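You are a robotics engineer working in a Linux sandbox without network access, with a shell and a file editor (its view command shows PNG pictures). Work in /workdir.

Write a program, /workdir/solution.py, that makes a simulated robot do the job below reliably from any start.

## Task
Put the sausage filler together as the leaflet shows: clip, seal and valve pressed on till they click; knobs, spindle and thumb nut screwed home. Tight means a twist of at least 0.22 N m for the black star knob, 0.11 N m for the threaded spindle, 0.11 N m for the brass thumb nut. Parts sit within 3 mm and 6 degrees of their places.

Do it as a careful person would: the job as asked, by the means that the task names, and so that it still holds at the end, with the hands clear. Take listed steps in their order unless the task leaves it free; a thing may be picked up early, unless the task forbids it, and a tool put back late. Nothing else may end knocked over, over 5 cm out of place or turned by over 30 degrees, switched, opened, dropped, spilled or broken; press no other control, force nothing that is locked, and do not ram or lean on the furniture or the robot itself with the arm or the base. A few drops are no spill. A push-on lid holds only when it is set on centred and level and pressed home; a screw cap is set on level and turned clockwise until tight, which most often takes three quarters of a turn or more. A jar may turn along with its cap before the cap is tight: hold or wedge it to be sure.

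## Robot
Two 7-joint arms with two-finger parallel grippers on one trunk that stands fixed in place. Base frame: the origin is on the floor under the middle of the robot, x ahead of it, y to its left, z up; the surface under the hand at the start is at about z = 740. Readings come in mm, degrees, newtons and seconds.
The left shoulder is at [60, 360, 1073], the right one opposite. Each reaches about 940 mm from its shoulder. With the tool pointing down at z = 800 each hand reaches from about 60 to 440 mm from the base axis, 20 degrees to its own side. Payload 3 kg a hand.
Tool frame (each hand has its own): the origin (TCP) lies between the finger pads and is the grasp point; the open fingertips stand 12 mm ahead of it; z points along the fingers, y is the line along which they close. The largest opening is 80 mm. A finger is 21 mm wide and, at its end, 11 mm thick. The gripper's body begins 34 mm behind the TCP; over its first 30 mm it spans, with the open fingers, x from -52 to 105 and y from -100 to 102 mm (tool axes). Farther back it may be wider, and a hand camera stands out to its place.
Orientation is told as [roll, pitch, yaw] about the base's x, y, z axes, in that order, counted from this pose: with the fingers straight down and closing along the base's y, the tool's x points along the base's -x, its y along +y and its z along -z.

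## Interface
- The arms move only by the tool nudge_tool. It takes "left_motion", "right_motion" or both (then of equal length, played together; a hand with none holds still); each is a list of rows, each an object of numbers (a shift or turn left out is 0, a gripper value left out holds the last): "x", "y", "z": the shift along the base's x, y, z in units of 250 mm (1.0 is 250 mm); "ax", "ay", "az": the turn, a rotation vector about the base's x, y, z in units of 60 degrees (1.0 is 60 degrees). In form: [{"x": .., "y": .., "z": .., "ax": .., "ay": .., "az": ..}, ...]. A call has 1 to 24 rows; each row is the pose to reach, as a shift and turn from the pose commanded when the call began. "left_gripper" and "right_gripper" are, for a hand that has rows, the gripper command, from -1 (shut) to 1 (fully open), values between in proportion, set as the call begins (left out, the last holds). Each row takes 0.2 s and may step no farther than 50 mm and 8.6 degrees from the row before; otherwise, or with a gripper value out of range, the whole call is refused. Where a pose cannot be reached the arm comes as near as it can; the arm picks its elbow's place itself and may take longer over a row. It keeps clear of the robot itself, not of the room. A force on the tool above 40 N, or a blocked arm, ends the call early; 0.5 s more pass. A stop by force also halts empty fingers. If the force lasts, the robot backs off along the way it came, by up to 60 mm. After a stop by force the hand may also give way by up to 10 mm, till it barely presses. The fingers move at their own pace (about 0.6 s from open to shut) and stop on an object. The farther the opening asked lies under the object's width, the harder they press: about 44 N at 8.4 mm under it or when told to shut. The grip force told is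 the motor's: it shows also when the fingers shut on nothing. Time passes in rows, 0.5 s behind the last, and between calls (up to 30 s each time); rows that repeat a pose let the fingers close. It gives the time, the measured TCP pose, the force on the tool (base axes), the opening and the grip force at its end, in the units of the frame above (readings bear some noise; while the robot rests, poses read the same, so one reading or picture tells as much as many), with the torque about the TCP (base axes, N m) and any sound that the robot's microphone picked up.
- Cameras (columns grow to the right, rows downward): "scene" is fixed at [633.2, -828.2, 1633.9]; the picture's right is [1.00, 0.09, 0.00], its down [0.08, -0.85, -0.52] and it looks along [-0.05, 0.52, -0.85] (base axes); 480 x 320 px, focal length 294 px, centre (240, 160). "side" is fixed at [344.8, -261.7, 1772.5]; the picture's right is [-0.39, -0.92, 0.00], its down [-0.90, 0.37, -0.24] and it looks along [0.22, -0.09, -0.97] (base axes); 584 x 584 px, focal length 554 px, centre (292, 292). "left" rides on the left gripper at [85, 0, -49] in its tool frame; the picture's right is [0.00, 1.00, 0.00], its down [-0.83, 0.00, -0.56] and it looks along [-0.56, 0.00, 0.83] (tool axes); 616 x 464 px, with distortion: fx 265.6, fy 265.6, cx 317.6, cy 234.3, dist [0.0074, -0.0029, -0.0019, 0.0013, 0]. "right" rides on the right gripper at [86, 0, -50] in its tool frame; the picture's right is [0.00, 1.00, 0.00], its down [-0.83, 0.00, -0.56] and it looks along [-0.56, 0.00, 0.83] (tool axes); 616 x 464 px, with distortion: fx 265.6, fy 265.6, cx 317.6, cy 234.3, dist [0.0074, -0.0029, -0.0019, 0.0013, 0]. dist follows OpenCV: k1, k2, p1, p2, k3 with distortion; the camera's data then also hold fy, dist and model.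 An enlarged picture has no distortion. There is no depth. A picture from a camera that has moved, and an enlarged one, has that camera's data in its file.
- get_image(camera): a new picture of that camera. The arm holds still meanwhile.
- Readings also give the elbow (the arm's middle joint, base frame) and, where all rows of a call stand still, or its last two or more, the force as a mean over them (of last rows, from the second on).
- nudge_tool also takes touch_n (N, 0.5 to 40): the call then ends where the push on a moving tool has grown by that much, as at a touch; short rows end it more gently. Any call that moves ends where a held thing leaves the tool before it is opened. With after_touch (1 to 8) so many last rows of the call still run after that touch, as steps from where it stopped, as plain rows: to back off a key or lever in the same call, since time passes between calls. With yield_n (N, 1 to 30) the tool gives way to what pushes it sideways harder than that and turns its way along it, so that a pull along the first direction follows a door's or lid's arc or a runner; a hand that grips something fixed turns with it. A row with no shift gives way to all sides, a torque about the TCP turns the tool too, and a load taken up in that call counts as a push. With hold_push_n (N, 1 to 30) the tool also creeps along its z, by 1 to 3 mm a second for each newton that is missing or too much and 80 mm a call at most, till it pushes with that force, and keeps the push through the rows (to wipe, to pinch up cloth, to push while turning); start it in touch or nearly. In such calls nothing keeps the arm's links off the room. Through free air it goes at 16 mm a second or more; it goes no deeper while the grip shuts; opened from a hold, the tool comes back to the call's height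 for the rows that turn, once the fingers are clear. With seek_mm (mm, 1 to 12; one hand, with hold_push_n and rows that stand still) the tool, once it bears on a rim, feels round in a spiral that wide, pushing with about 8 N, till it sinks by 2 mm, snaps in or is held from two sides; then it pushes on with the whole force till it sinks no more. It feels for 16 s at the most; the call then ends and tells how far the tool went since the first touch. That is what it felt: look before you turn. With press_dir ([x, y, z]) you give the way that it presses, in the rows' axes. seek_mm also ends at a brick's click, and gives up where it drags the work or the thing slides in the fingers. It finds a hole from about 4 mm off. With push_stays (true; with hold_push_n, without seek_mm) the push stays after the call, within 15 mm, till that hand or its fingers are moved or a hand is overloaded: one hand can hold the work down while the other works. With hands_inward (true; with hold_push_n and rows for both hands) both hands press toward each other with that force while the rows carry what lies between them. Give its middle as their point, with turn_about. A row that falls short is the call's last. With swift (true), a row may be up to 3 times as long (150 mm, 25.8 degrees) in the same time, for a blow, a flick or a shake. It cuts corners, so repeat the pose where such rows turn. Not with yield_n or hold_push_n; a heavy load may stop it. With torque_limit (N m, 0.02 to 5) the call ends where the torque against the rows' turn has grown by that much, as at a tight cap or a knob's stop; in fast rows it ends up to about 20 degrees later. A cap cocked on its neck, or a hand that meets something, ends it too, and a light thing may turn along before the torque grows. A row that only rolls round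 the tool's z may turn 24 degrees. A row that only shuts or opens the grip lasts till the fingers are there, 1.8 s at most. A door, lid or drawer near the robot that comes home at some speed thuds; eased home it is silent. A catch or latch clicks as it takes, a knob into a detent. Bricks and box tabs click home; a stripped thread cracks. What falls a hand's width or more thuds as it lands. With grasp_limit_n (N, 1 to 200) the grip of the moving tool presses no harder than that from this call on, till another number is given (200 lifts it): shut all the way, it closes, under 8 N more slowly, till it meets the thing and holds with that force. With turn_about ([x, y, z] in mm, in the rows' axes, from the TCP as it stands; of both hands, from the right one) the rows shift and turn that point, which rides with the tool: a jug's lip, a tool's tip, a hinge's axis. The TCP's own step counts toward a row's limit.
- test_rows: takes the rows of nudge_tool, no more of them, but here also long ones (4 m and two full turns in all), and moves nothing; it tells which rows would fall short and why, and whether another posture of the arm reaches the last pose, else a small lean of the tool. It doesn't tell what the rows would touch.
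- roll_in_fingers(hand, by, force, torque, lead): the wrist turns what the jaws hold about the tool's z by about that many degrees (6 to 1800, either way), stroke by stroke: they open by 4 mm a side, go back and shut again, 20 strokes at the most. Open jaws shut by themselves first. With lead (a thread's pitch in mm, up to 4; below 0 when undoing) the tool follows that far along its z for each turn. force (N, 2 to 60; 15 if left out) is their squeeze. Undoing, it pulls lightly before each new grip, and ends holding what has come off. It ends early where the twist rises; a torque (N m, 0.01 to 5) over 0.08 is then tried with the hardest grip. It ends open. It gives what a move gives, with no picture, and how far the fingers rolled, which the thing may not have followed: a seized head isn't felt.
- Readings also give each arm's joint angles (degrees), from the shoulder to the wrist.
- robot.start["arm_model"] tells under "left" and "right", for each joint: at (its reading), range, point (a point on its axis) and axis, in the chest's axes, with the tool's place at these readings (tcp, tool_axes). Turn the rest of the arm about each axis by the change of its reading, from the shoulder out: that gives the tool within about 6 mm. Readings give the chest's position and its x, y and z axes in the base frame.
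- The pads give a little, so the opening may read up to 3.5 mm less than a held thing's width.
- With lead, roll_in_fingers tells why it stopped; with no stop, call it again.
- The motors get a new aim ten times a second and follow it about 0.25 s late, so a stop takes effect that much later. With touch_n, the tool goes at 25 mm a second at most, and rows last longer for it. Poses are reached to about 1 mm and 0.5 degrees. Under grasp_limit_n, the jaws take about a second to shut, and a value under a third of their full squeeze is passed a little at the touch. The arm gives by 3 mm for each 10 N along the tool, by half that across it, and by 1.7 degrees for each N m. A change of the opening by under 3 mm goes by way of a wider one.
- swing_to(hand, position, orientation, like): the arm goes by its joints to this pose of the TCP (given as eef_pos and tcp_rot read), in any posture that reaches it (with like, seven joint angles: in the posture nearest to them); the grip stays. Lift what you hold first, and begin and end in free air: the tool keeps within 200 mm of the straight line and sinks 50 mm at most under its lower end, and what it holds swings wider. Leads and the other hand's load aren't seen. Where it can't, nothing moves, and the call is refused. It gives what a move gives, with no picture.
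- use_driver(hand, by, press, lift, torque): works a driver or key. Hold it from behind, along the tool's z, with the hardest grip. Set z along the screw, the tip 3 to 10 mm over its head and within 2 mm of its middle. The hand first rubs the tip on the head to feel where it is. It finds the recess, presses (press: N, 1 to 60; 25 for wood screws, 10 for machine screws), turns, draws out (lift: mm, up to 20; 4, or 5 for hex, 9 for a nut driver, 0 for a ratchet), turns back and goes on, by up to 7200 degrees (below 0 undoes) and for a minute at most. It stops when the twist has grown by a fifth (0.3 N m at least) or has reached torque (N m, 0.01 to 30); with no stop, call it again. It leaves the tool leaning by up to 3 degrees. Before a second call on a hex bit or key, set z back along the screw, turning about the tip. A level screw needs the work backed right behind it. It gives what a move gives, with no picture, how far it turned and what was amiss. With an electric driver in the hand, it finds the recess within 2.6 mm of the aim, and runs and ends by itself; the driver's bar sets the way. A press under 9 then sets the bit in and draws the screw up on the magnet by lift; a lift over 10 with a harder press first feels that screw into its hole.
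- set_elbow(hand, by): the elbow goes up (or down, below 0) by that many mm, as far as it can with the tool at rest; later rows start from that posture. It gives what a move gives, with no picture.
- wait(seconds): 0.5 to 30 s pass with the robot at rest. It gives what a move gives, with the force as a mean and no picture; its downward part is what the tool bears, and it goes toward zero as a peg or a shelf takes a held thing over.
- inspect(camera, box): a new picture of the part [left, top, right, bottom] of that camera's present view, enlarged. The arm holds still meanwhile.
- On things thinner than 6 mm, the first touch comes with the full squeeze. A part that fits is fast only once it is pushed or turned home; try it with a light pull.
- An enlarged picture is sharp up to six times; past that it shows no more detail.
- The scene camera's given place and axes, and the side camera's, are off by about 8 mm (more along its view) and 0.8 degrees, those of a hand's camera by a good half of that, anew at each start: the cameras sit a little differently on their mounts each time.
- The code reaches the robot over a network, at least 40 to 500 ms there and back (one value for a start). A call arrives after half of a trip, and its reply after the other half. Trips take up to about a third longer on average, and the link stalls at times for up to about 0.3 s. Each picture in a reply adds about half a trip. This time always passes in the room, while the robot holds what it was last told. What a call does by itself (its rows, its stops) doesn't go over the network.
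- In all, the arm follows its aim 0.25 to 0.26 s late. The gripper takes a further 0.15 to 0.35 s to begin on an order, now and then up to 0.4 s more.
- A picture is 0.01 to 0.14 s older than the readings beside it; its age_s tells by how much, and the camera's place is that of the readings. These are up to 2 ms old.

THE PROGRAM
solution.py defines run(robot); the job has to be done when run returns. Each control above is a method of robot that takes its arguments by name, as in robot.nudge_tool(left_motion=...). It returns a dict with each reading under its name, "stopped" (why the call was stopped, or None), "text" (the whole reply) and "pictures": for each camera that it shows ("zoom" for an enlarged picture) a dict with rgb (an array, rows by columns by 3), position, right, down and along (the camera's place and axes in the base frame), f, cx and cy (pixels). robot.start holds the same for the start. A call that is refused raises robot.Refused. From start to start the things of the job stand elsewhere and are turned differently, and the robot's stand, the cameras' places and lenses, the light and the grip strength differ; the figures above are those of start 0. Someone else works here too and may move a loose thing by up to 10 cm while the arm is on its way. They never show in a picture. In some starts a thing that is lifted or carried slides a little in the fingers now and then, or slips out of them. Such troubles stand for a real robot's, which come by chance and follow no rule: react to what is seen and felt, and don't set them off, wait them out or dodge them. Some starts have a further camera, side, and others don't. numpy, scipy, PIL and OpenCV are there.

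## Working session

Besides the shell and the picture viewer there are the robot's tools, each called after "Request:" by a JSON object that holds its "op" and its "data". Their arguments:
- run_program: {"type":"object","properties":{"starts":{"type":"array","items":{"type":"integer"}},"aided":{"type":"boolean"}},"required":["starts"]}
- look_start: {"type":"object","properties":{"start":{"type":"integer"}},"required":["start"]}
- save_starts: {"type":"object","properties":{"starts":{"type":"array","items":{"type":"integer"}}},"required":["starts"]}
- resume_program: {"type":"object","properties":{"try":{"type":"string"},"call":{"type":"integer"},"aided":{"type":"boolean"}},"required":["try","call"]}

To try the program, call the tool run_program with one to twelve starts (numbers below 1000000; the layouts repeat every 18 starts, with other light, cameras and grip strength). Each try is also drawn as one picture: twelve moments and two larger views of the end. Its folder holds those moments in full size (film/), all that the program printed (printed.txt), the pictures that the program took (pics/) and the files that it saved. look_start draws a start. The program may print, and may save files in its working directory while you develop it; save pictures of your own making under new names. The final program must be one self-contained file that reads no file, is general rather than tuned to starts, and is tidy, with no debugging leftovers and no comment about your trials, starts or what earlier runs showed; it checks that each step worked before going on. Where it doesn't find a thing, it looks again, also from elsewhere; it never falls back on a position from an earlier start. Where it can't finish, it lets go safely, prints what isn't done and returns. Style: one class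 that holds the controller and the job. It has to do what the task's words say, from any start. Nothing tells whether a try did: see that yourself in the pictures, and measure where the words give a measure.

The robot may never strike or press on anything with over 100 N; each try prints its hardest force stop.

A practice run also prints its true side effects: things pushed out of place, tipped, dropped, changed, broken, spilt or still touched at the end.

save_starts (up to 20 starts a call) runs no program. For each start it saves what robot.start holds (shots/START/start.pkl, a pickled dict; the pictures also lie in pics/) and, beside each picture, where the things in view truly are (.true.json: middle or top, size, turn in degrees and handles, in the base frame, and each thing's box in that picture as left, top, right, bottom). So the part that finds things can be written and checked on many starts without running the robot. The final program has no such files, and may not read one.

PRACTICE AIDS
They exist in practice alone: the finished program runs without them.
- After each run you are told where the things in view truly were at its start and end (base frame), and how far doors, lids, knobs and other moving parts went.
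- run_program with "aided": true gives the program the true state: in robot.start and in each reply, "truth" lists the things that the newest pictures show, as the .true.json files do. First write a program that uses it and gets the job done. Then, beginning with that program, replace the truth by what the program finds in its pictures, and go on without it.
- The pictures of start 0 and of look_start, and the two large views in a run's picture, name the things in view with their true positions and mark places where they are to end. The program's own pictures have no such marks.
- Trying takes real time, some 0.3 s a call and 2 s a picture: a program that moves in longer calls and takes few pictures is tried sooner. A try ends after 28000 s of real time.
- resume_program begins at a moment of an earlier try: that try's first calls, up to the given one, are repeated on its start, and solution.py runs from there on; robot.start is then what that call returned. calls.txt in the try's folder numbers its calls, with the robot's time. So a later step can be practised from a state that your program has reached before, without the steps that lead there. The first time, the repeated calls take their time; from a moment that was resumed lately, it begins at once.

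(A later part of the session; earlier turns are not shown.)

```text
truly, at the end (base frame, mm): green filler base middle [675.0, -225.0, 819.0], turned -90.0 degrees; filled steel barrel middle [703.0, 25.0, 790.0], turned 4.0 degrees; white nozzle middle [421.0, -156.0, 754.0], turned 110.0 degrees; white piston middle [502.0, 88.0, 760.0], turned 149.0 degrees; green bridge bar middle [492.0, -372.0, 747.0], turned -74.0 degrees; crank middle [604.0, -63.0, 762.0], turned -106.0 degrees; red nozzle clip middle [524.0, -220.0, 764.0], turned -41.0 degrees; orange seal ring middle [460.0, -27.0, 744.0], turned -10.0 degrees; blue air valve middle [644.0, -441.0, 781.0], turned -104.0 degrees; black star knob middle [399.0, -507.0, 753.0], turned 161.0 degrees; black star knob middle [570.0, -328.0, 753.0], turned -69.0 degrees; threaded spindle middle [694.0, -454.0, 803.0], turned -104.0 degrees; brass thumb nut middle [394.0, -309.0, 751.0], turned -32.0 degrees; spindle block middle [673.0, -448.0, 757.0], turned -104.0 degrees; blue dripping dish middle [40.0, -723.0, 754.0], turned -180.0 degrees

.
.
.
.
.
.
.
.
.
.
.
.
.
.
.
.
.
.
.
.
.
.
.
.
.
.
.
.
.
.
.
.
.
.
.
.
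.
.
.
.
.
.
.
.
.
.
.
.
.
.
.
.
.
.
.
.
.
.
.
.
.
.
.
.
.
.
.
.
.
.
.
.
.
.
.
.
.
.
.
.
.
.
.
.
.
.
.
.
.
.
.
.
.
.
.
.
.
.
.
.
.
.
.
.
.
.
.
.
.
.
.
.
.
.
.
.
.
.
.
.
.
.
.
.
.
.
.
.
.
.
.
.
.
.
.
.
.
.
.
.
.
.
.
.
.
.
.
.
.
.
.
.
.
.
.
.
.
.
.
.
.
.
.
.
.
.
.
.
.
.
.
.
.
.
.
.
.
.
.
.
.
.
.
.
.
.
.
.
.
.
.
.
.
.
.
.
.
.
.
.
.
.
.
.
.
.
.
.
.
.
.
.
.
.
.
.
.
.
.
.
.
.
.
.
.
.
.
.
.
.
.
.
.
.
.
.
.
.
.
.
.
.
.
.
.
.
.
.
.
.
.
.
.
.
.
.
.
.
.
.
.
.
.
.
.
.
.
.
.
.
.
.
.
.
.
.
.
.
.
.
.
.
.
.
.
.
.
.
.
.
.
.
.
.
.
.
.
.
.
.
.
.
.
.
.
.
.
.
.
.
.
.
.
.
.
.
.
.
.
.
.
.
.
.
.
.
.
.
.
.
.
.
.
.
.
.
.
.
.
.
.
.
.
.
.
.
.
.
.
.
.
.
.
.
.
.
.
.
.
.
.
.
.
.
.
.
.
.
.
.
.
.
.
.
.
.
.
.
.
.
.
.
.
.
.
.
.
.
.
.
.
.
.
.
.
.
.
.
.
.
.
.
.
.
.
.
.
.
.
.
.
.
.
.
.
.
.
.
.
.
.
.
.
.
.
.
.
.
.
.
.
.
.
.
.
.
.
.
.
.
.
.
.
.
.
.
.
.
.
.
.
.
.
.
.
.
.
.
.
.
.
.
.
.
.
.
.
.
.
.
.
.
.
.
.
.
.
.
.
.
.
.
.
.
.
.
.
.
.
.
.
.
.
.
.
.
.
.
.
.
.
.
.
.
.
.
.
.
.
.
.
.
.
.
.
.
.
.
.
.
.
.
.
.
.
.
.
.
.
.
.
.
.
.
.
.
.
.
.
.
.
.
.
.
.
.
.
.
.
.
.
.
.
.
.
.
.
.
.
.
.
.
.
.
.
.
.
.
.
.
.
.
.
.
.
.
.
.
.
.
.
.
.
.
.
.
.
.
.
.
.
.
.
.
.
.
.
.
.
.
.
.
.
.
.
.
.
.
.
.
.
.
.
.
.
.
.
.
.
.
.
.
.
.
.
.
.
.
.
.
.
.
.
.
.
.
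.
.
.
.
.
.
.
.
.
.
.
.
.
.
.
.
.
.
.
.
.
.
.
.
.
.
.
.
.
.
.
.
.
.
.
.
.
.
.
.
.
.
.
.
.
.
.
.
.
.
.
.
.
.
.
.
.
.
.
.
.
.
.
.
.
.
.
.
.
.
.
.
.
.
.
.
.
.
.
.
.
.
.
.
.
.
.
.
.
.
.
.
.
.
.
.
.
.
.
.
.
.
.
.
.
.
.
.
.
.
.
.
.
.
.
.
.
.
.
.
.
.
.
.
.
.
.
.
.
.
.
.
.
.
.
.
.
.
.
.
.
.
.
.
.
.
.
.
.
.
.
.
.
.
.
.
.
.
.
.
.
.
.
.
.
.
.
.
.
.
.
.
.
.
.
.
.
.
.
.
.
.
.
.
.
.
.
.
.
.
.
.
.
.
.
.
.
.
.
.
.
.
.
.
.
.
.
.
.
.
.
.
.
.
.
.
.
.
.
.
.
.
.
.
.
.
.
.
.
.
.
.
.
.
.
.
.
.
.
.
.
.
.
.
.
.
.
.
.
.
.
.
.
.
.
.
.
.
.
.
.
.
.
.
.
.
.
.
.
.
.
.
.
.
.
.
.
.
.
.
.
.
.
.
.
.
.
.
.
.
.
.
.
.
.
.
.
.
.
.
.
.
.
.
.
.
.
.
.
.
.
.
.
.
.
.
.
.
.
.
.
.
.
.
.
.
.
.
.
.
.
.
.
.
.
.
.
.
.
.
.
.
.
.
.
.
.
.
.
.
.
.
.
.
.
.
.
.
.
.
.
.
.
.
.
.
.
.
.
.
.
.
.
.
.
.
.
.
.
.
.
.
.
.
.
.
.
.
.
.
.
.
.
.
.
.
.
.
.
.
.
.
.
.
.
.
.
.
.
.
.
.
.
.
.
.
.
.
.
.
.
.
.
.
.
.
.
.
.
.
.
.
.
.
.
.
.
.
.
.
.
.
.
.
.
.
.
.
.
.
.
.
.
.
.
.
.
.
.
.
.
.
.
.
.
.
.
.
.
.
.
.
.
.
.
.
.
.
.
.
.
.
.
.
.
.
.
.
.
.
.
.
.
.
.
.
.
.
.
.
.
.
.
.
.
.
.
.
.
.
.
.
.
.
.
.
.
.
.
.
.
.
.
.
.
.
.
.
.
.
.
.
.
.
.
.
.
.
.
.
.
.
.
.
.
.
.
.
.
.
.
.
.
.
.
.
.
.
.
.
.
.
.
.
.
.
.
.
.
.
.
.
.
.
.
.
.
.
.
.
.
.
.
.
.
.
.
.
.
.
.
.
.
.
.
.
.
.
.
.
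.
.
.
.
.
.
.
.
.
.
.
.
.

start 9: the program ran to its end; ended at 91 s after 40 calls; force stops 0; side effects: none; picture: runs/028_start9/film.png
truly, at the start (base frame, mm): green filler base middle [762.0, -161.0, 819.0], turned -92.0 degrees; filled steel barrel middle [830.0, 97.0, 790.0], turned 14.0 degrees; white nozzle middle [510.0, -240.0, 754.0], turned 98.0 degrees; white piston middle [597.0, 164.0, 760.0], turned -94.0 degrees; green bridge bar middle [719.0, -347.0, 747.0], turned 172.0 degrees; crank middle [581.0, -431.0, 762.0], turned 159.0 degrees; red nozzle clip middle [702.0, -3.0, 764.0], turned 50.0 degrees; orange seal ring middle [614.0, -211.0, 744.0], turned 103.0 degrees; blue air valve middle [720.0, -461.0, 781.0], turned -91.0 degrees; black star knob middle [500.0, -340.0, 753.0], turned 178.0 degrees; black star knob middle [670.0, -530.0, 753.0], turned 74.0 degrees; threaded spindle middle [772.0, -462.0, 803.0], turned -91.0 degrees; brass thumb nut middle [581.0, -515.0, 751.0], turned -112.0 degrees; spindle block middle [750.0, -461.0, 757.0], turned -91.0 degrees; three-armed crown middle [553.0, 285.0, 749.0], turned -90.0 degrees
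truly, at the end (base frame, mm): green filler base middle [762.0, -161.0, 819.0], turned -92.0 degrees; filled steel barrel middle [830.0, 97.0, 790.0], turned 14.0 degrees; white nozzle middle [510.0, -240.0, 754.0], turned 98.0 degrees; white piston middle [597.0, 164.0, 760.0], turned -94.0 degrees; green bridge bar middle [719.0, -347.0, 747.0], turned 172.0 degrees; crank middle [581.0, -431.0, 762.0], turned 159.0 degrees; red nozzle clip middle [702.0, -3.0, 764.0], turned 50.0 degrees; orange seal ring middle [614.0, -211.0, 744.0], turned 103.0 degrees; blue air valve middle [720.0, -461.0, 781.0], turned -91.0 degrees; black star knob middle [500.0, -340.0, 753.0], turned 178.0 degrees; black star knob middle [670.0, -530.0, 753.0], turned 74.0 degrees; threaded spindle middle [772.0, -462.0, 803.0], turned -91.0 degrees; brass thumb nut middle [581.0, -515.0, 751.0], turned -112.0 degrees; spindle block middle [750.0, -461.0, 757.0], turned -91.0 degrees

.
.
.
.
.
.
.
.
.
.
.
.
.
.
.
.
.
.
.
.
.
.
.
.
.
.
.
.
.
.
.
.
.
.
.
.
.
.
.
.
.
.
.
.
.
.
.
.
.
.
.
.
.
.
.
.
.
.
.
.
.
.
.
.
.
.
.
.
.
.
.
.
.
.
.
.
.
.
.
.
.
.
.
.
.
.
.
.
.
.
.
.
.
.
.
.
.
.
.
.
.
.
.
.
.
.
.
.
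.
.
.
.
.
.
.
.
.
.
.
.
.
.
.
.
.
.
.
.
.
.
.
.
.
.
.
.
.
.
.
.
.
.
.
.
.
.
.
.
.
.
.
.
.
.
.
.
.
.
.
.
.
.
.
.
.
.
.
.
.
.
.
.
.
.
.
.
.
.
.
.
.
.
.
.
.
.
.
.
.
.
.
.
.
.
.
.
.
.
.
.
.
.
.
.
.
.
.
.
.
.
.
.
.
.
.
.
.
.
.
.
.
.
.
.
.
.
.
.
.
.
.
.
.
.
.
.
.
.
.
.
.
.
.
.
.
.
.
.
.
.
.
.
.
.
.
.
.
.
.
.
.
.
.
.
.
.
.
.
.
.
.
.
.
.
.
.
.
.
.
.
.
.
.
.
.
.
.
.
.
.
.
.
.
.
.
.
.
.
.
.
.
.
.
.
.
.
.
.
.
.
.
.
.
.
.
.
.
.
.
.
.
.
.
.
.
.
.
.
.
.
.
.
.
.
.
.
.
.
.
.
.
.
.
.
.
.
.
.
.
.
.
.
.
.
.
.
.
.
.
.
.
.
.
.
.
.
.
.
.
.
.
.
.
.
.
.
.
.
.
.
.
.
.
.
.
.
.
.
.
.
.
.
.
.
.
.
.
.
.
.
.
.
.
.
.
.
.
.
.
.
.
.
.
.
.
.
.
.
.
.
.
.
.
.
.
.
.
.
.
.
.
.
.
.
.
.
.
.
.
.
.
.
.
.
.
.
.
.
.
.
.
.
.
.
.
.
.
.
.
.
.
.
.
.
.
.
.
.
.
.
.
.
.
.
.
.
.
.
.
.
.
.
.
.
.
.
.
.
.
.
.
.
.
.
.
.
.
.
.
.
.
.
.
.
.
.
.
.
.
.
.
.
.
.
.
.
.
.
.
.
.
.
.
.
.
.
.
.
.
.
.
.
.
.
.
.
.
.
.
.
.
.
.
.
.
.
.
.
.
.
.
.
.
.
.
.
.
.
.
.
.
.
.
.
.
.
.
.
.
.
.
.
.
.
.
.
.
.
.
.
.
.
.
.
.
.
.
.
.
.
.
.
.
.
.
.
.
.
.
.
.
.
.
.
.
.
.
.
.
.
.
.
.
.
.
.
.
.
.
.
.
.
.
.
.
.
.
.
.
.
.
.
.
.
.
.
.
.
.
.
.
.
.
.
.
.
.
.
.
.
.
.
.
.
.
.
.
.
.
.
.
.
.
.
.
.
.
.
.
.
.
.
.
.
.
.
.
.
.
.
.
.
.
.
.
.
.
.
.
.
.
.
.
.
.
.
.
.
.
.
.
.
.
.
.
.
.
.
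.
.
.
.
.
.
.
.
.
.
.
.
.
.
.
.
.
.
.
.
.
.
.
.
.
.
.
.
.
.
.
.
.
.
.
.
.
.
.
.
.
.
.
.
.
.
.
.
.
.
.
.
.
.
.
.
.
.
.
.
.
.
.
.
.
.
.
.
.
.
.
.
.
.
.
.
.
.
.
.
.
.
.
.
.
.
.
.
.
.
.
.
.
.
.
.
.
.
.
.
.
.
.
.
.
.
.
.
.
.
.
.
.
.
.
.
.
.
.
.
.
.
.
.
.
.
.
.
.
.
.
.
.
.
.
.
.
.
.
.
.
.
.
.
.
.
.
.
.
.
.
.
.
.
.
.
.
.
.
.
.
.
.
.
.
.
.
.
.
.
.
.
.
.
.
.
.
.
.
.
.
.
.
.
.
.
.
.
.
.
.
.
.
.
.
.
.
.
.
.
.
.
.
.
.
.
.
.
.
.
.
.
.
.
.
.
.
.
.
.
.
.
.
.
.
.
.
.
.
.
.
.
.
.
.
.
.
.
.
.
.
.
.
.
.
.
.
.
.
.
.
.
.
.
.
.
.
.
.
.
.
.
.
.
.
.
.
.
.
.
.
.
.
.
.
.
.
.
.
.
.
.
.
.
.
.
.
.
.
.
.
.
.
.
.
.
.
.
.
.
.
.
.
.
.
.
.
.
.
.
.
.
.
.
.
.
.
.
.
.
.
.
.
.
.
.
.
.
.
.
.
.
.
.
.
.
.
.
.
.
.
.
.
.
.
.
.
.
.
.
.
.
.
.
.
.
.
.
.
.
.
.
.
.
.
.
.
.
.
.
.
.
.
.
.
.
.
.
.
.
.
.
.
.
.
.
.
.
.
.
.
.
.
.
.
.
.
.
.
.
.
.
.
.
.
.
.
.
.
.
.
.
.
.
.
.
.
.
.
.
.
.
.
.
.
.
.
.
.
.
.
.
.
.
.
.
.
.
.
.
.
.
.
.
.
.
.
.
.
.
.
.
.
.
.
.
.
.
.
.
.
.
.
.
.
.
.
.
.
.
.
.
.
.
.
.
.
.
.
.
.
.
.
.
.
.
.
.
.
.
.
.
.
.
.
.
.
.
.
.
.
.
.
.
.
.
.
.
.
.
.
.
.
.
.
.
.
.
.
.
.
.
.
.
.
.
.
.
.
.
.
.
.
.
.
.
.
.
.
.
.

start 10: the program ran to its end; ended at 100 s after 38 calls; force stops 0; side effects: none; picture: runs/028_start10/film.png
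truly, at the start (base frame, mm): green filler base middle [581.0, -138.0, 819.0], turned -3.0 degrees; filled steel barrel middle [619.0, -3.0, 790.0], turned 70.0 degrees; white nozzle middle [341.0, -226.0, 754.0], turned 81.0 degrees; white piston middle [479.0, 136.0, 760.0], turned 173.0 degrees; green bridge bar middle [608.0, -538.0, 747.0], turned 161.0 degrees; crank middle [411.0, -400.0, 762.0], turned 35.0 degrees; red nozzle clip middle [533.0, -252.0, 764.0], turned 31.0 degrees; orange seal ring middle [339.0, 9.0, 744.0], turned 157.0 degrees; blue air valve middle [614.0, -390.0, 781.0], turned -120.0 degrees; black star knob middle [346.0, -586.0, 753.0], turned 131.0 degrees; black star knob middle [411.0, -189.0, 753.0], turned -24.0 degrees; threaded spindle middle [659.0, -416.0, 803.0], turned -120.0 degrees; brass thumb nut middle [453.0, -242.0, 751.0], turned -8.0 degrees; sausage filler leaflet middle [826.0, -176.0, 873.0], turned -92.0 degrees; spindle block middle [640.0, -405.0, 757.0], turned -120.0 degrees; black crown knob middle [448.0, 265.0, 753.0], turned -90.0 degrees
truly, at the end (base frame, mm): green filler base middle [581.0, -138.0, 819.0], turned -3.0 degrees; filled steel barrel middle [619.0, -3.0, 790.0], turned 70.0 degrees; white nozzle middle [341.0, -226.0, 754.0], turned 81.0 degrees; white piston middle [479.0, 136.0, 760.0], turned 173.0 degrees; green bridge bar middle [608.0, -538.0, 747.0], turned 161.0 degrees; crank middle [411.0, -400.0, 762.0], turned 35.0 degrees; red nozzle clip middle [533.0, -252.0, 764.0], turned 31.0 degrees; orange seal ring middle [339.0, 9.0, 744.0], turned 157.0 degrees; blue air valve middle [614.0, -390.0, 781.0], turned -120.0 degrees; black star knob middle [346.0, -586.0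, 753.0], turned 131.0 degrees; black star knob middle [411.0, -189.0, 753.0], turned -24.0 degrees; threaded spindle middle [659.0, -416.0, 803.0], turned -120.0 degrees; brass thumb nut middle [453.0, -242.0, 751.0], turned -8.0 degrees; spindle block middle [640.0, -405.0, 757.0], turned -120.0 degrees; carrot round middle [345.0, 674.0, 761.0], turned -53.0 degrees; squash round middle [345.0, 599.0, 761.0], turned -90.0 degrees

.
.
.
.
.
.
.
.
.
.
.
.
.
.
.
.
.
.
.
.
.
.
.
.
.
.
.
.
.
.
.
.
.
.
.
.
.
.
.
.
.
.
.
.
.
.
.
.
.
.
.
.
.
.
.
.
.
.
.
.
.
.
.
.
.
.
.
.
.
.
.
.
.
.
.
.
.
.
.
.
.
.
.
.
.
.
.
.
.
.
.
.
.
.
.
.
.
.
.
.
.
.
.
.
.
.
.
.
.
.
.
.
.
.
.
.
.
.
.
.
.
.
.
.
.
.
.
.
.
.
.
.
.
.
.
.
.
.
.
.
.
.
.
.
.
.
.
.
.
.
.
.
.
.
.
.
.
.
.
.
.
.
.
.
.
.
.
.
.
.
.
.
.
.
.
.
.
.
.
.
.
.
.
.
.
.
.
.
.
.
.
.
.
.
.
.
.
.
.
.
.
.
.
.
.
.
.
.
.
.
.
.
.
.
.
.
.
.
.
.
.
.
.
.
.
.
.
.
.
.
.
.
.
.
.
.
.
.
.
.
.
.
.
.
.
.
.
.
.
.
.
.
.
.
.
.
.
.
.
.
.
.
.
.
.
.
.
.
.
.
.
.
.
.
.
.
.
.
.
.
.
.
.
.
.
.
.
.
.
.
.
.
.
.
.
.
.
.
.
.
.
.
.
.
.
.
.
.
.
.
.
.
.
.
.
.
.
.
.
.
.
.
.
.
.
.
.
.
.
.
.
.
.
.
.
.
.
.
.
.
.
.
.
.
.
.
.
.
.
.
.
.
.
.
.
.
.
.
.
.
.
.
.
.
.
.
.
.
.
.
.
.
.
.
.
.
.
.
.
.
.
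.
.
.
.
.
.
.
.
.
.
.
.
.
.
.
.
.
.
.
.
.
.
.
.
.
.
.
.
.
.
.
.
.
.
.
.
.
.
.
.
.
.
.
.
.
.
.
.
.
.
.
.
.
.
.
.
.
.
.
.
.
.
.
.
.
.
.
.
.
.
.
.
.
.
.
.
.
.
.
.
.
.
.
.
.
.
.
.
.
.
.
.
.
.
.
.
.
.
.
.
.
.
.
.
.
.
.
.
.
.
.
.
.
.
.
.
.
.
.
.
.
.
.
.
.
.
.
.
.
.
.
.
.
.
.
.
.
.
.
.
.
.
.
.
.
.
.
.
.
.
.
.
.
.
.
.
.
.
.
.
.
.
.
.
.
.
.
.
.
.
.
.
.
.
.
.
.
.
.
.
.
.
.
.
.
.
.
.
.
.
.
.
.
.
.
.
.
.
.
.
.
.
.
.
.
.
.
.
.
.
.
.
.
.
.
.
.
.
.
.
.
.
.
.
.
.
.
.
.
.
.
.
.
.
.
.
.
.
.
.
.
.
.
.
.
.
.
.
.
.
.
.
.
.
.
.
.
.
.
.
.
.
.
.
.
.
.
.
.
.
.
.
.
.
.
.
.
.
.
.
.
.
.
.
.
.
.
.
.
.
.
.
.
.
.
.
.
.
.
.
.
.
.
.
.
.
.
.
.
.
.
.
.
.
.
.
.
.
.
.
.
.
.
.
.
.
.
.
.
.
.
.
.
.
.
.
.
.
.
.
.
.
.
.
.
.
.
.
.
.
.
.
.
.
.
.
.
.
.
.
.
.
.
.
.
.
.
.
.
.
.
.
.
.
.
.
.
.
.
.
.
.
.
.
.
.
.
.
.
.
.
.
.
.
.
.
.
.
.
.
.
.
.
.
.
.
.
.
.
.
.
.
.
.
.
.
.
.
.
.
.
.
.
.
.
.
.
.
.
.
.
.
.
.
.
.
.
.
.
.
.
.
.
.
.
.
.
.
.
.
.
.
.
.
.
.
.
.
.
.
.
.
.
.
.
.
.
.
.
.
.
.
.
.
.
.
.
.
.
.
.
.
.
.
.
.
.
.
.
.
.
.
.
.
.
.
.
.
.
.
.
.
.
.
.
.
.
.
.
.
.
.
.
.
.
.
.
.
.
.
.
.
.
.
.
.
.
.
.
.
.
.
.
.
.
.
.
.
.
.
.
.
.
.
.
.
.
.
.
.
.
.
.
.
.
.
.
.
.
.
.
.
.
.
.
.
.
.
.
.
.
.
.
.
.
.
.
.
.
.
.
.
.
.
.
.
.
.
.
.
.
.
.
.
.
.
.
.
.
.
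.
.
.
.
.
.
.
.
.
.
.
.
.
.
.
.
.
.
.
.
.
.
.
.
.
.
.
.
.
.
.
.
.
.
.
.
.
.
.
.
.
.
.
.
.
.
.
.
.
.
.
.
.
.
.
.
.
.
.
.
.
.
.
.
.
.
.
.
.
.
.
.
.
.
.
.
.
.
.
.
.
.
.
.
.
.
.
.
.
.
.
.
.
.
.
.
.
.
.
.
.
.
.
.
.
.
.
.
.
.
.
.
.
.
.
.
.
.
.
.
.
.
.
.
.
.
.
.
.
.
.
.
.
.
.
.
.
.
.
.
.
.
.
.
.
.
.
.
.
.
.
.
.
.
.
.
.
.
.
.
.
.
.
.
.
.
.
.
.
.
.
.
.
.
.
.
.
.
.
.
.
.
.
.
.
.
.
.
.
.
.
.
.
.
.
.
.
.
.
.
.
.
.
.
.
.
.
.
.
.
.
.
.
.
.
.
.
.
.
.
.
.
.
.
.
.
.
.
.
.
.
.
.
.
.
.
.
.
.
.
.
.
.
.
.
.
.
.
.
.
.
.
.
.
.
.
.
.
.
.
.
.
.
.
.
.
.
.

start 11: the program ran to its end; ended at 72 s after 33 calls; force stops 0; side effects: none; picture: runs/028_start11/film.png
truly, at the start (base frame, mm): green filler base middle [606.0, -230.0, 819.0], turned -2.0 degrees; filled steel barrel middle [651.0, 127.0, 790.0], turned 110.0 degrees; white nozzle middle [334.0, -132.0, 754.0], turned 89.0 degrees; white piston middle [559.0, -25.0, 760.0], turned -84.0 degrees; green bridge bar middle [640.0, -609.0, 747.0], turned 86.0 degrees; crank middle [426.0, -280.0, 762.0], turned 7.0 degrees; red nozzle clip middle [403.0, -216.0, 764.0], turned -139.0 degrees; orange seal ring middle [521.0, 98.0, 744.0], turned -81.0 degrees; blue air valve middle [685.0, -438.0, 781.0], turned -96.0 degrees; black star knob middle [641.0, -361.0, 753.0], turned -7.0 degrees; black star knob middle [427.0, -49.0, 753.0], turned -2.0 degrees; threaded spindle middle [737.0, -443.0, 803.0], turned -96.0 degrees; brass thumb nut middle [487.0, -123.0, 751.0], turned 67.0 degrees; sausage filler leaflet middle [879.0, -171.0, 873.0], turned -89.0 degrees; black crown knob middle [498.0, 315.0, 753.0], turned -90.0 degrees; three-armed crown middle [403.0, 285.0, 749.0], turned -90.0 degrees
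truly, at the end (base frame, mm): green filler base middle [606.0, -230.0, 819.0], turned -2.0 degrees; filled steel barrel middle [651.0, 127.0, 790.0], turned 110.0 degrees; white nozzle middle [334.0, -132.0, 754.0], turned 89.0 degrees; white piston middle [559.0, -25.0, 760.0], turned -84.0 degrees; green bridge bar middle [640.0, -609.0, 747.0], turned 86.0 degrees; crank middle [426.0, -280.0, 762.0], turned 7.0 degrees; red nozzle clip middle [403.0, -216.0, 764.0], turned -139.0 degrees; orange seal ring middle [521.0, 98.0, 744.0], turned -81.0 degrees; blue air valve middle [685.0, -438.0, 781.0], turned -96.0 degrees; black star knob middle [641.0, -361.0, 753.0], turned -7.0 degrees; black star knob middle [427.0, -49.0, 753.0], turned -2.0 degrees; threaded spindle middle [737.0, -443.0, 803.0], turned -96.0 degrees; brass thumb nut middle [487.0, -123.0, 751.0], turned 67.0 degrees; sausage filler leaflet middle [879.0, -171.0, 873.0], turned -89.0 degrees; spindle block middle [715.0, -441.0, 757.0], turned -96.0 degrees; squash round middle [395.0, 650.0, 761.0], turned -90.0 degrees

.
.
.
.
.
.
.
.
.
.
.
.
.
.
.
.
.
.
.
.
.
.
.
.
.
.
.
.
.
.
.
.
.
.
.
.
.
.
.
.
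.
.
.
.
.
.
.
.
.
.
.
.
.
.
.
.
.
.
.
.
.
.
.
.
.
.
.
.
.
.
.
.
.
.
.
.
.
.
.
.
.
.
.
.
.
.
.
.
.
.
.
.
.
.
.
.
.
.
.
.
.
.
.
.
.
.
.
.
.
.
.
.
.
.
.
.
.
.
.
.
.
.
.
.
.
.
.
.
.
.
.
.
.
.
.
.
.
.
.
.
.
.
.
.
.
.
.
.
.
.
.
.
.
.
.
.
.
.
.
.
.
.
.
.
.
.
.
.
.
.
.
.
.
.
.
.
.
.
.
.
.
.
.
.
.
.
.
.
.
.
.
.
.
.
.
.
.
.
.
.
.
.
.
.
.
.
.
.
.
.
.
.
.
.
.
.
.
.
.
.
.
.
.
.
.
.
.
.
.
.
.
.
.
.
.
.
.
.
.
.
.
.
.
.
.
.
.
.
.
.
.
.
.
.
.
.
.
.
.
.
.
.
.
.
.
.
.
.
.
.
.
.
.
.
.
.
.
.
.
.
.
.
.
.
.
.
.
.
.
.
.
.
.
.
.
.
.
.
.
.
.
.
.
.
.
.
.
.
.
.
.
.
.
.
.
.
.
.
.
.
.
.
.
.
.
.
.
.
.
.
.
.
.
.
.
.
.
.
.
.
.
.
.
.
.
.
.
.
.
.
.
.
.
.
.
.
.
.
.
.
.
.
.
.
.
.
.
.
.
.
.
.
.
.
.
.
.
.
.
.
.
.
.
.
.
.
.
.
.
.
.
.
.
.
.
.
.
.
.
.
.
.
.
.
.
.
.
.
.
.
.
.
.
.
.
.
.
.
.
.
.
.
.
.
.
.
.
.
.
.
.
.
.
.
.
.
.
.
.
.
.
.
.
.
.
.
.
.
.
.
.
.
.
.
.
.
.
.
.
.
.
.
.
.
.
.
.
.
.
.
.
.
.
.
.
.
.
.
.
.
.
.
.
.
.
.
.
.
.
.
.
.
.
.
.
.
.
.
.
.
.
.
.
.
.
.
.
.
.
.
.
.
.
.
.
.
.
.
.
.
.
.
.
.
.
.
.
.
.
.
.
.
.
.
.
.
.
.
.
.
.
.
.
.
.
.
.
.
.
.
.
.
.
.
.
.
.
.
.
.
.
.
.
.
.
.
.
.
.
.
.
.
.
.
.
.
.
.
.
.
.
.
.
.
.
.
.
.
.
.
.
.
.
.
.
.
.
.
.
.
.
.
.
.
.
.
.
.
.
.
.
.
.
.
.
.
.
.
.
.
.
.
.
.
.
.
.
.
.
.
.
.
.
.
.
.
.
.
.
.
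.
.
.
.
.
.
.
.
.
.
.
.
.
.
.
.
.
.
.
.
.
.
.
.
.
.
.
.
.
.
.
.
.
.
.
.
.
.
.
.
.
.
.
.
.
.
.
.
.
.
.
.
.
.
.
.
.
.
.
.
.
.
.
.
.
.
.
.
.
.
.
.
.
.
.
.
.
.
.
.
.
.
.
.
.
.
.
.
.
.
.
.
.
.
.
.
.
.
.
.
.
.
.
.
.
.
.
.
.
.
.
.
.
.
.
.
.
.
.
.
.
.
.
.
.
.
.
.
.
.
.
.
.
.
.
.
.
.
.
.
.
.
.
.
.
.
.
.
.
.
.
.
.
.
.
.
.
.
.
.
.
.
.
.
.
.
.
.
.
.
.
.
.
.
.
.
.
.
.
.
.
.
.
.
.
.
.
.
.
.
.
.
.
.
.
.
.
.
.
.
.
.
.
.
.
.
.
.
.
.
.
.
.
.
.
.
.
.
.
.
.
.
.
.
.
.
.
.
.
.
.
.
.
.
.
.
.
.
.
.
.
.
.
.
.
.
.
.
.
.
.
.
.
.
.
.
.
.
.
.
.
.
.
.
.
.
.
.
.
.
.
.
.
.
.
.
.
.
.
.
.
.
.
.
.
.
.
.
.
.
.
.
.
.
.
.
.
.
.
.
.
.
.
.
.
.
.
.
.
.
.
.
.
.
.
.
.
.
.
.
.
.
.
.
.
.
.
.
.
.
.
.
.
.
.
.
.
.
.
.
.
.
.
.
.
.
.
.
.
.
.
.
.
.
.
.
.
.
.
.
.
.
.
.
.
.
.
.
.
.
.
.
.
.
.
.
.
.
.
.
.
.
.
.
.
.
.
.
.
.
.
.
.
.
.
.
.
.
.
.
.
.
.
.
.
.
.
.
.
.
.
.
.
.
.
.
.
.
.
.
.
.
.
.
.
.
.
.
.
.
.
.
.
.
.
.
.
.
.
.
.
.
.
.
.
.
.
.
.
.
.
.
.
.
.
.
.
.
.
.
.
.
.
.
.
.
.
.
.
.
.
.
.
.
.
.
.
.
.
.
.
.
.
.
.
.
.
.
.
.
.
.
.
.
.
.
.
.
.
.
.
.
.
.
.
.
.
.
.
.
.
.
.
.
.
.
.
.
.
.
.
.
.
.
.
.
.
.
.
.
.
.
.
.
.
.
.
.
.
.
.
.
.
.
.
.
.
.
.
.
.
.
.
.
.
.
.
.
.
.
.
.
.
.
.
.
.
.
.
.
.
.
.
.
.
.
.
.
.
.
.
.
.
.
.
.
.
.
.
.
.
.
.
.
.
.
.
.
.
.
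.
.
.
.
.
.
.
.
.

start 13: the program ran to its end; ended at 57 s after 31 calls; force stops 0; side effects: none; picture: runs/028_start13/film.png
truly, at the start (base frame, mm): green filler base middle [727.0, -133.0, 819.0], turned -114.0 degrees; filled steel barrel middle [706.0, 52.0, 790.0], turned -85.0 degrees; white nozzle middle [526.0, -112.0, 754.0], turned 87.0 degrees; white piston middle [475.0, 131.0, 760.0], turned -67.0 degrees; green bridge bar middle [643.0, -539.0, 747.0], turned -4.0 degrees; crank middle [508.0, -445.0, 762.0], turned -130.0 degrees; red nozzle clip middle [503.0, -337.0, 764.0], turned -42.0 degrees; orange seal ring middle [539.0, 11.0, 744.0], turned -60.0 degrees; blue air valve middle [708.0, -435.0, 781.0], turned -76.0 degrees; black star knob middle [792.0, -327.0, 753.0], turned 38.0 degrees; black star knob middle [647.0, -297.0, 753.0], turned -26.0 degrees; threaded spindle middle [758.0, -422.0, 803.0], turned -76.0 degrees; brass thumb nut middle [582.0, -169.0, 751.0], turned -3.0 degrees; spindle block middle [737.0, -427.0, 757.0], turned -76.0 degrees; three-armed crown middle [503.0, 285.0, 749.0], turned -90.0 degrees; black crown knob middle [598.0, 315.0, 753.0], turned -90.0 degrees
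truly, at the end (base frame, mm): green filler base middle [727.0, -133.0, 819.0], turned -114.0 degrees; filled steel barrel middle [706.0, 52.0, 790.0], turned -85.0 degrees; white nozzle middle [526.0, -112.0, 754.0], turned 87.0 degrees; white piston middle [475.0, 131.0, 760.0], turned -67.0 degrees; green bridge bar middle [643.0, -539.0, 747.0], turned -4.0 degrees; crank middle [508.0, -445.0, 762.0], turned -130.0 degrees; red nozzle clip middle [503.0, -337.0, 764.0], turned -42.0 degrees; orange seal ring middle [539.0, 11.0, 744.0], turned -60.0 degrees; blue air valve middle [708.0, -435.0, 781.0], turned -76.0 degrees; black star knob middle [792.0, -327.0, 753.0], turned 38.0 degrees; black star knob middle [647.0, -297.0, 753.0], turned -26.0 degrees; threaded spindle middle [758.0, -422.0, 803.0], turned -76.0 degrees; brass thumb nut middle [582.0, -169.0, 751.0], turned -3.0 degrees; sausage filler leaflet middle [955.0, -78.0, 873.0], turned -83.0 degrees; spindle block middle [737.0, -427.0, 757.0], turned -76.0 degrees; steel skewer middle [478.0, 495.0, 823.0], turned -90.0 degrees

.
.
.
.
.
.
.
.
.
.
.
.
.
.
.
.
.
.
.
.
.
.
.
.
.
.
.
.
.
.
.
.
.
.
.
.
.
.
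.
.
.
.
.
.
.
.
.
.
.
.
.
.
.
.
.
.
.
.
.
.
.
.
.
.
.
.
.
.
.
.
.
.
.
.
.
.
.
.
.
.
.
.
.
.
.
.
.
.
.
.
.
.
.
.
.
.
.
.
.
.
.
.
.
.
.
.
.
.
.
.
.
.
.
.
.
.
.
.
.
.
.
.
.
.
.
.
.
.
.
.
.
.
.
.
.
.
.
.
.
.
.
.
.
.
.
.
.
.
.
.
.
.
.
.
.
.
.
.
.
.
.
.
.
.
.
.
.
.
.
.
.
.
.
.
.
.
.
.
.
.
.
.
.
.
.
.
.
.
.
.
.
.
.
.
.
.
.
.
.
.
.
.
.
.
.
.
.
.
.
.
.
.
.
.
.
.
.
.
.
.
.
.
.
.
.
.
.
.
.
.
.
.
.
.
.
.
.
.
.
.
.
.
.
.
.
.
.
.
.
.
.
.
.
.
.
.
.
.
.
.
.
.
.
.
.
.
.
.
.
.
.
.
.
.
.
.
.
.
.
.
.
.
.
.
.
.
.
.
.
.
.
.
.
.
.
.
.
.
.
.
.
.
.
.
.
.
.
.
.
.
.
.
.
.
.
.
.
.
.
.
.
.
.
.
.
.
.
.
.
.
.
.
.
.
.
.
.
.
.
.
.
.
.
.
.
.
.
.
.
.
.
.
.
.
.
.
.
.
.
.
.
.
.
.
.
.
.
.
.
.
.
.
.
.
.
.
.
.
.
.
.
.
.
.
.
.
.
.
.
.
.
.
.
.
.
.
.
.
.
.
.
.
.
.
.
.
.
.
.
.
.
.
.
.
.
.
.
.
.
.
.
.
.
.
.
.
.
.
.
.
.
.
.
.
.
.
.
.
.
.
.
.
.
.
.
.
.
.
.
.
.
.
.
.
.
.
.
.
.
.
.
.
.
.
.
.
.
.
.
.
.
.
.
.
.
.
.
.
.
.
.
.
.
.
.
.
.
.
.
.
.
.
.
.
.
.
.
.
.
.
.
.
.
.
.
.
.
.
.
.
.
.
.
.
.
.
.
.
.
.
.
.
.
.
.
.
.
.
.
.
.
.
.
.
.
.
.
.
.
.
.
.
.
.
.
.
.
.
.
.
.
.
.
.
.
.
.
.
.
.
.
.
.
.
.
.
.
.
.
.
.
.
.
.
.
.
.
.
.
.
.
.
.
.
.
.
.
.
.
.
.
.
.
.
.
.
.
.
.
.
.
.
.
.
.
.
.
.
.
.
.
.
.
.
.
.
.
.
.
.
.
.
.
.
.
.
.
.
.
.
.
.
.
.
.
.
.
.
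.
.
.
.
.
.
.
.
.
.
.
.
.
.
.
.
.
.
.
.
.
.
.
.
.
.
.
.
.
.
.
.
.
.
.
.
.
.
.
.
.
.
.
.
.
.
.
.
.
.
.
.
.
.
.
.
.
.
.
.
.
.
.
.
.
.
.
.
.
.
.
.
.
.
.
.
.
.
.
.
.
.
.
.
.
.
.
.
.
.
.
.
.
.
.
.
.
.
.
.
.
.
.
.
.
.
.
.
.
.
.
.
.
.
.
.
.
.
.
.
.
.
.
.
.
.
.
.
.
.
.
.
.
.
.
.
.
.
.
.
.
.
.
.
.
.
.
.
.
.
.
.
.
.
.
.
.
.
.
.
.
.
.
.
.
.
.
.
.
.
.
.
.
.
.
.
.
.
.
.
.
.
.
.
.
.
.
.
.
.
.
.
.
.
.
.
.
.
.
.
.
.
.
.
.
.
.
.
.
.
.
.
.
.
.
.
.
.
.
.
.
.
.
.
.
.
.
.
.
.
.
.
.
.
.
.
.
.
.
.
.
.
.
.
.
.
.
.
.
.
.
.
.
.
.
.
.
.
.
.
.
.
.
.
.
.
.
.
.
.
.
.
.
.
.
.
.
.
.
.
.
.
.
.
.
.
.
.
.
.
.
.
.
.
.
.
.
.
.
.
.
.
.
.
.
.
.
.
.
.
.
.
.
.
.
.
.
.
.
.
.
.
.
.
.
.
.
.
.
.
.
.
.
.
.
.
.
.
.
.
.
.
.
.
.
.
.
.
.
.
.
.
.
.
.
.
.
.
.
.
.
.
.
.
.
.
.
.
.
.
.
.
.
.
.
.
.
.
.
.
.
.
.
.
.
.
.
.
.
.
.
.
.
.
.
.
.
.
.
.
.
.
.
.
.
.
.
.
.
.
.
.
.
.
.
.
.
.
.
.
.
.
.
.
.
.
.
.
.
.
.
.
.
.
.
.
.
.
.
.
.
.
.
.
.
.
.
.
.
.
.
.
.
.
.
.
.
.
.
.
.
.
.
.
.
.
.
.
.
.
.
.
.
.
.
.
.
.
.
.
.
.
.
.
.
.
.
.
.
.
.
.
.
.
.
.
.
.
.
.
.
.
.
.
.
.
.
.
.
.
.
.
.
.
.
.
.
.
.
.
.
.
.
.
.
.
.
.
.
.
.
.
.
.
.
.
.
.
.
.
.
.
.
.
.
.
.
.
.
.
.
.
.
.
.
.
.
.
.
.
.
.
.
.
.
.
.
.
.
.
.
.
.
.
.
.
.
.
.
.
.
.
.
.
.
.
.
.
.
.
.
.
.
.
.
.
.
.
.
.
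.
.
.
.
.
.
.
.
.
.
.

start 15: the program ran to its end; ended at 101 s after 39 calls; force stops 0; side effects: none; picture: runs/028_start15/film.png
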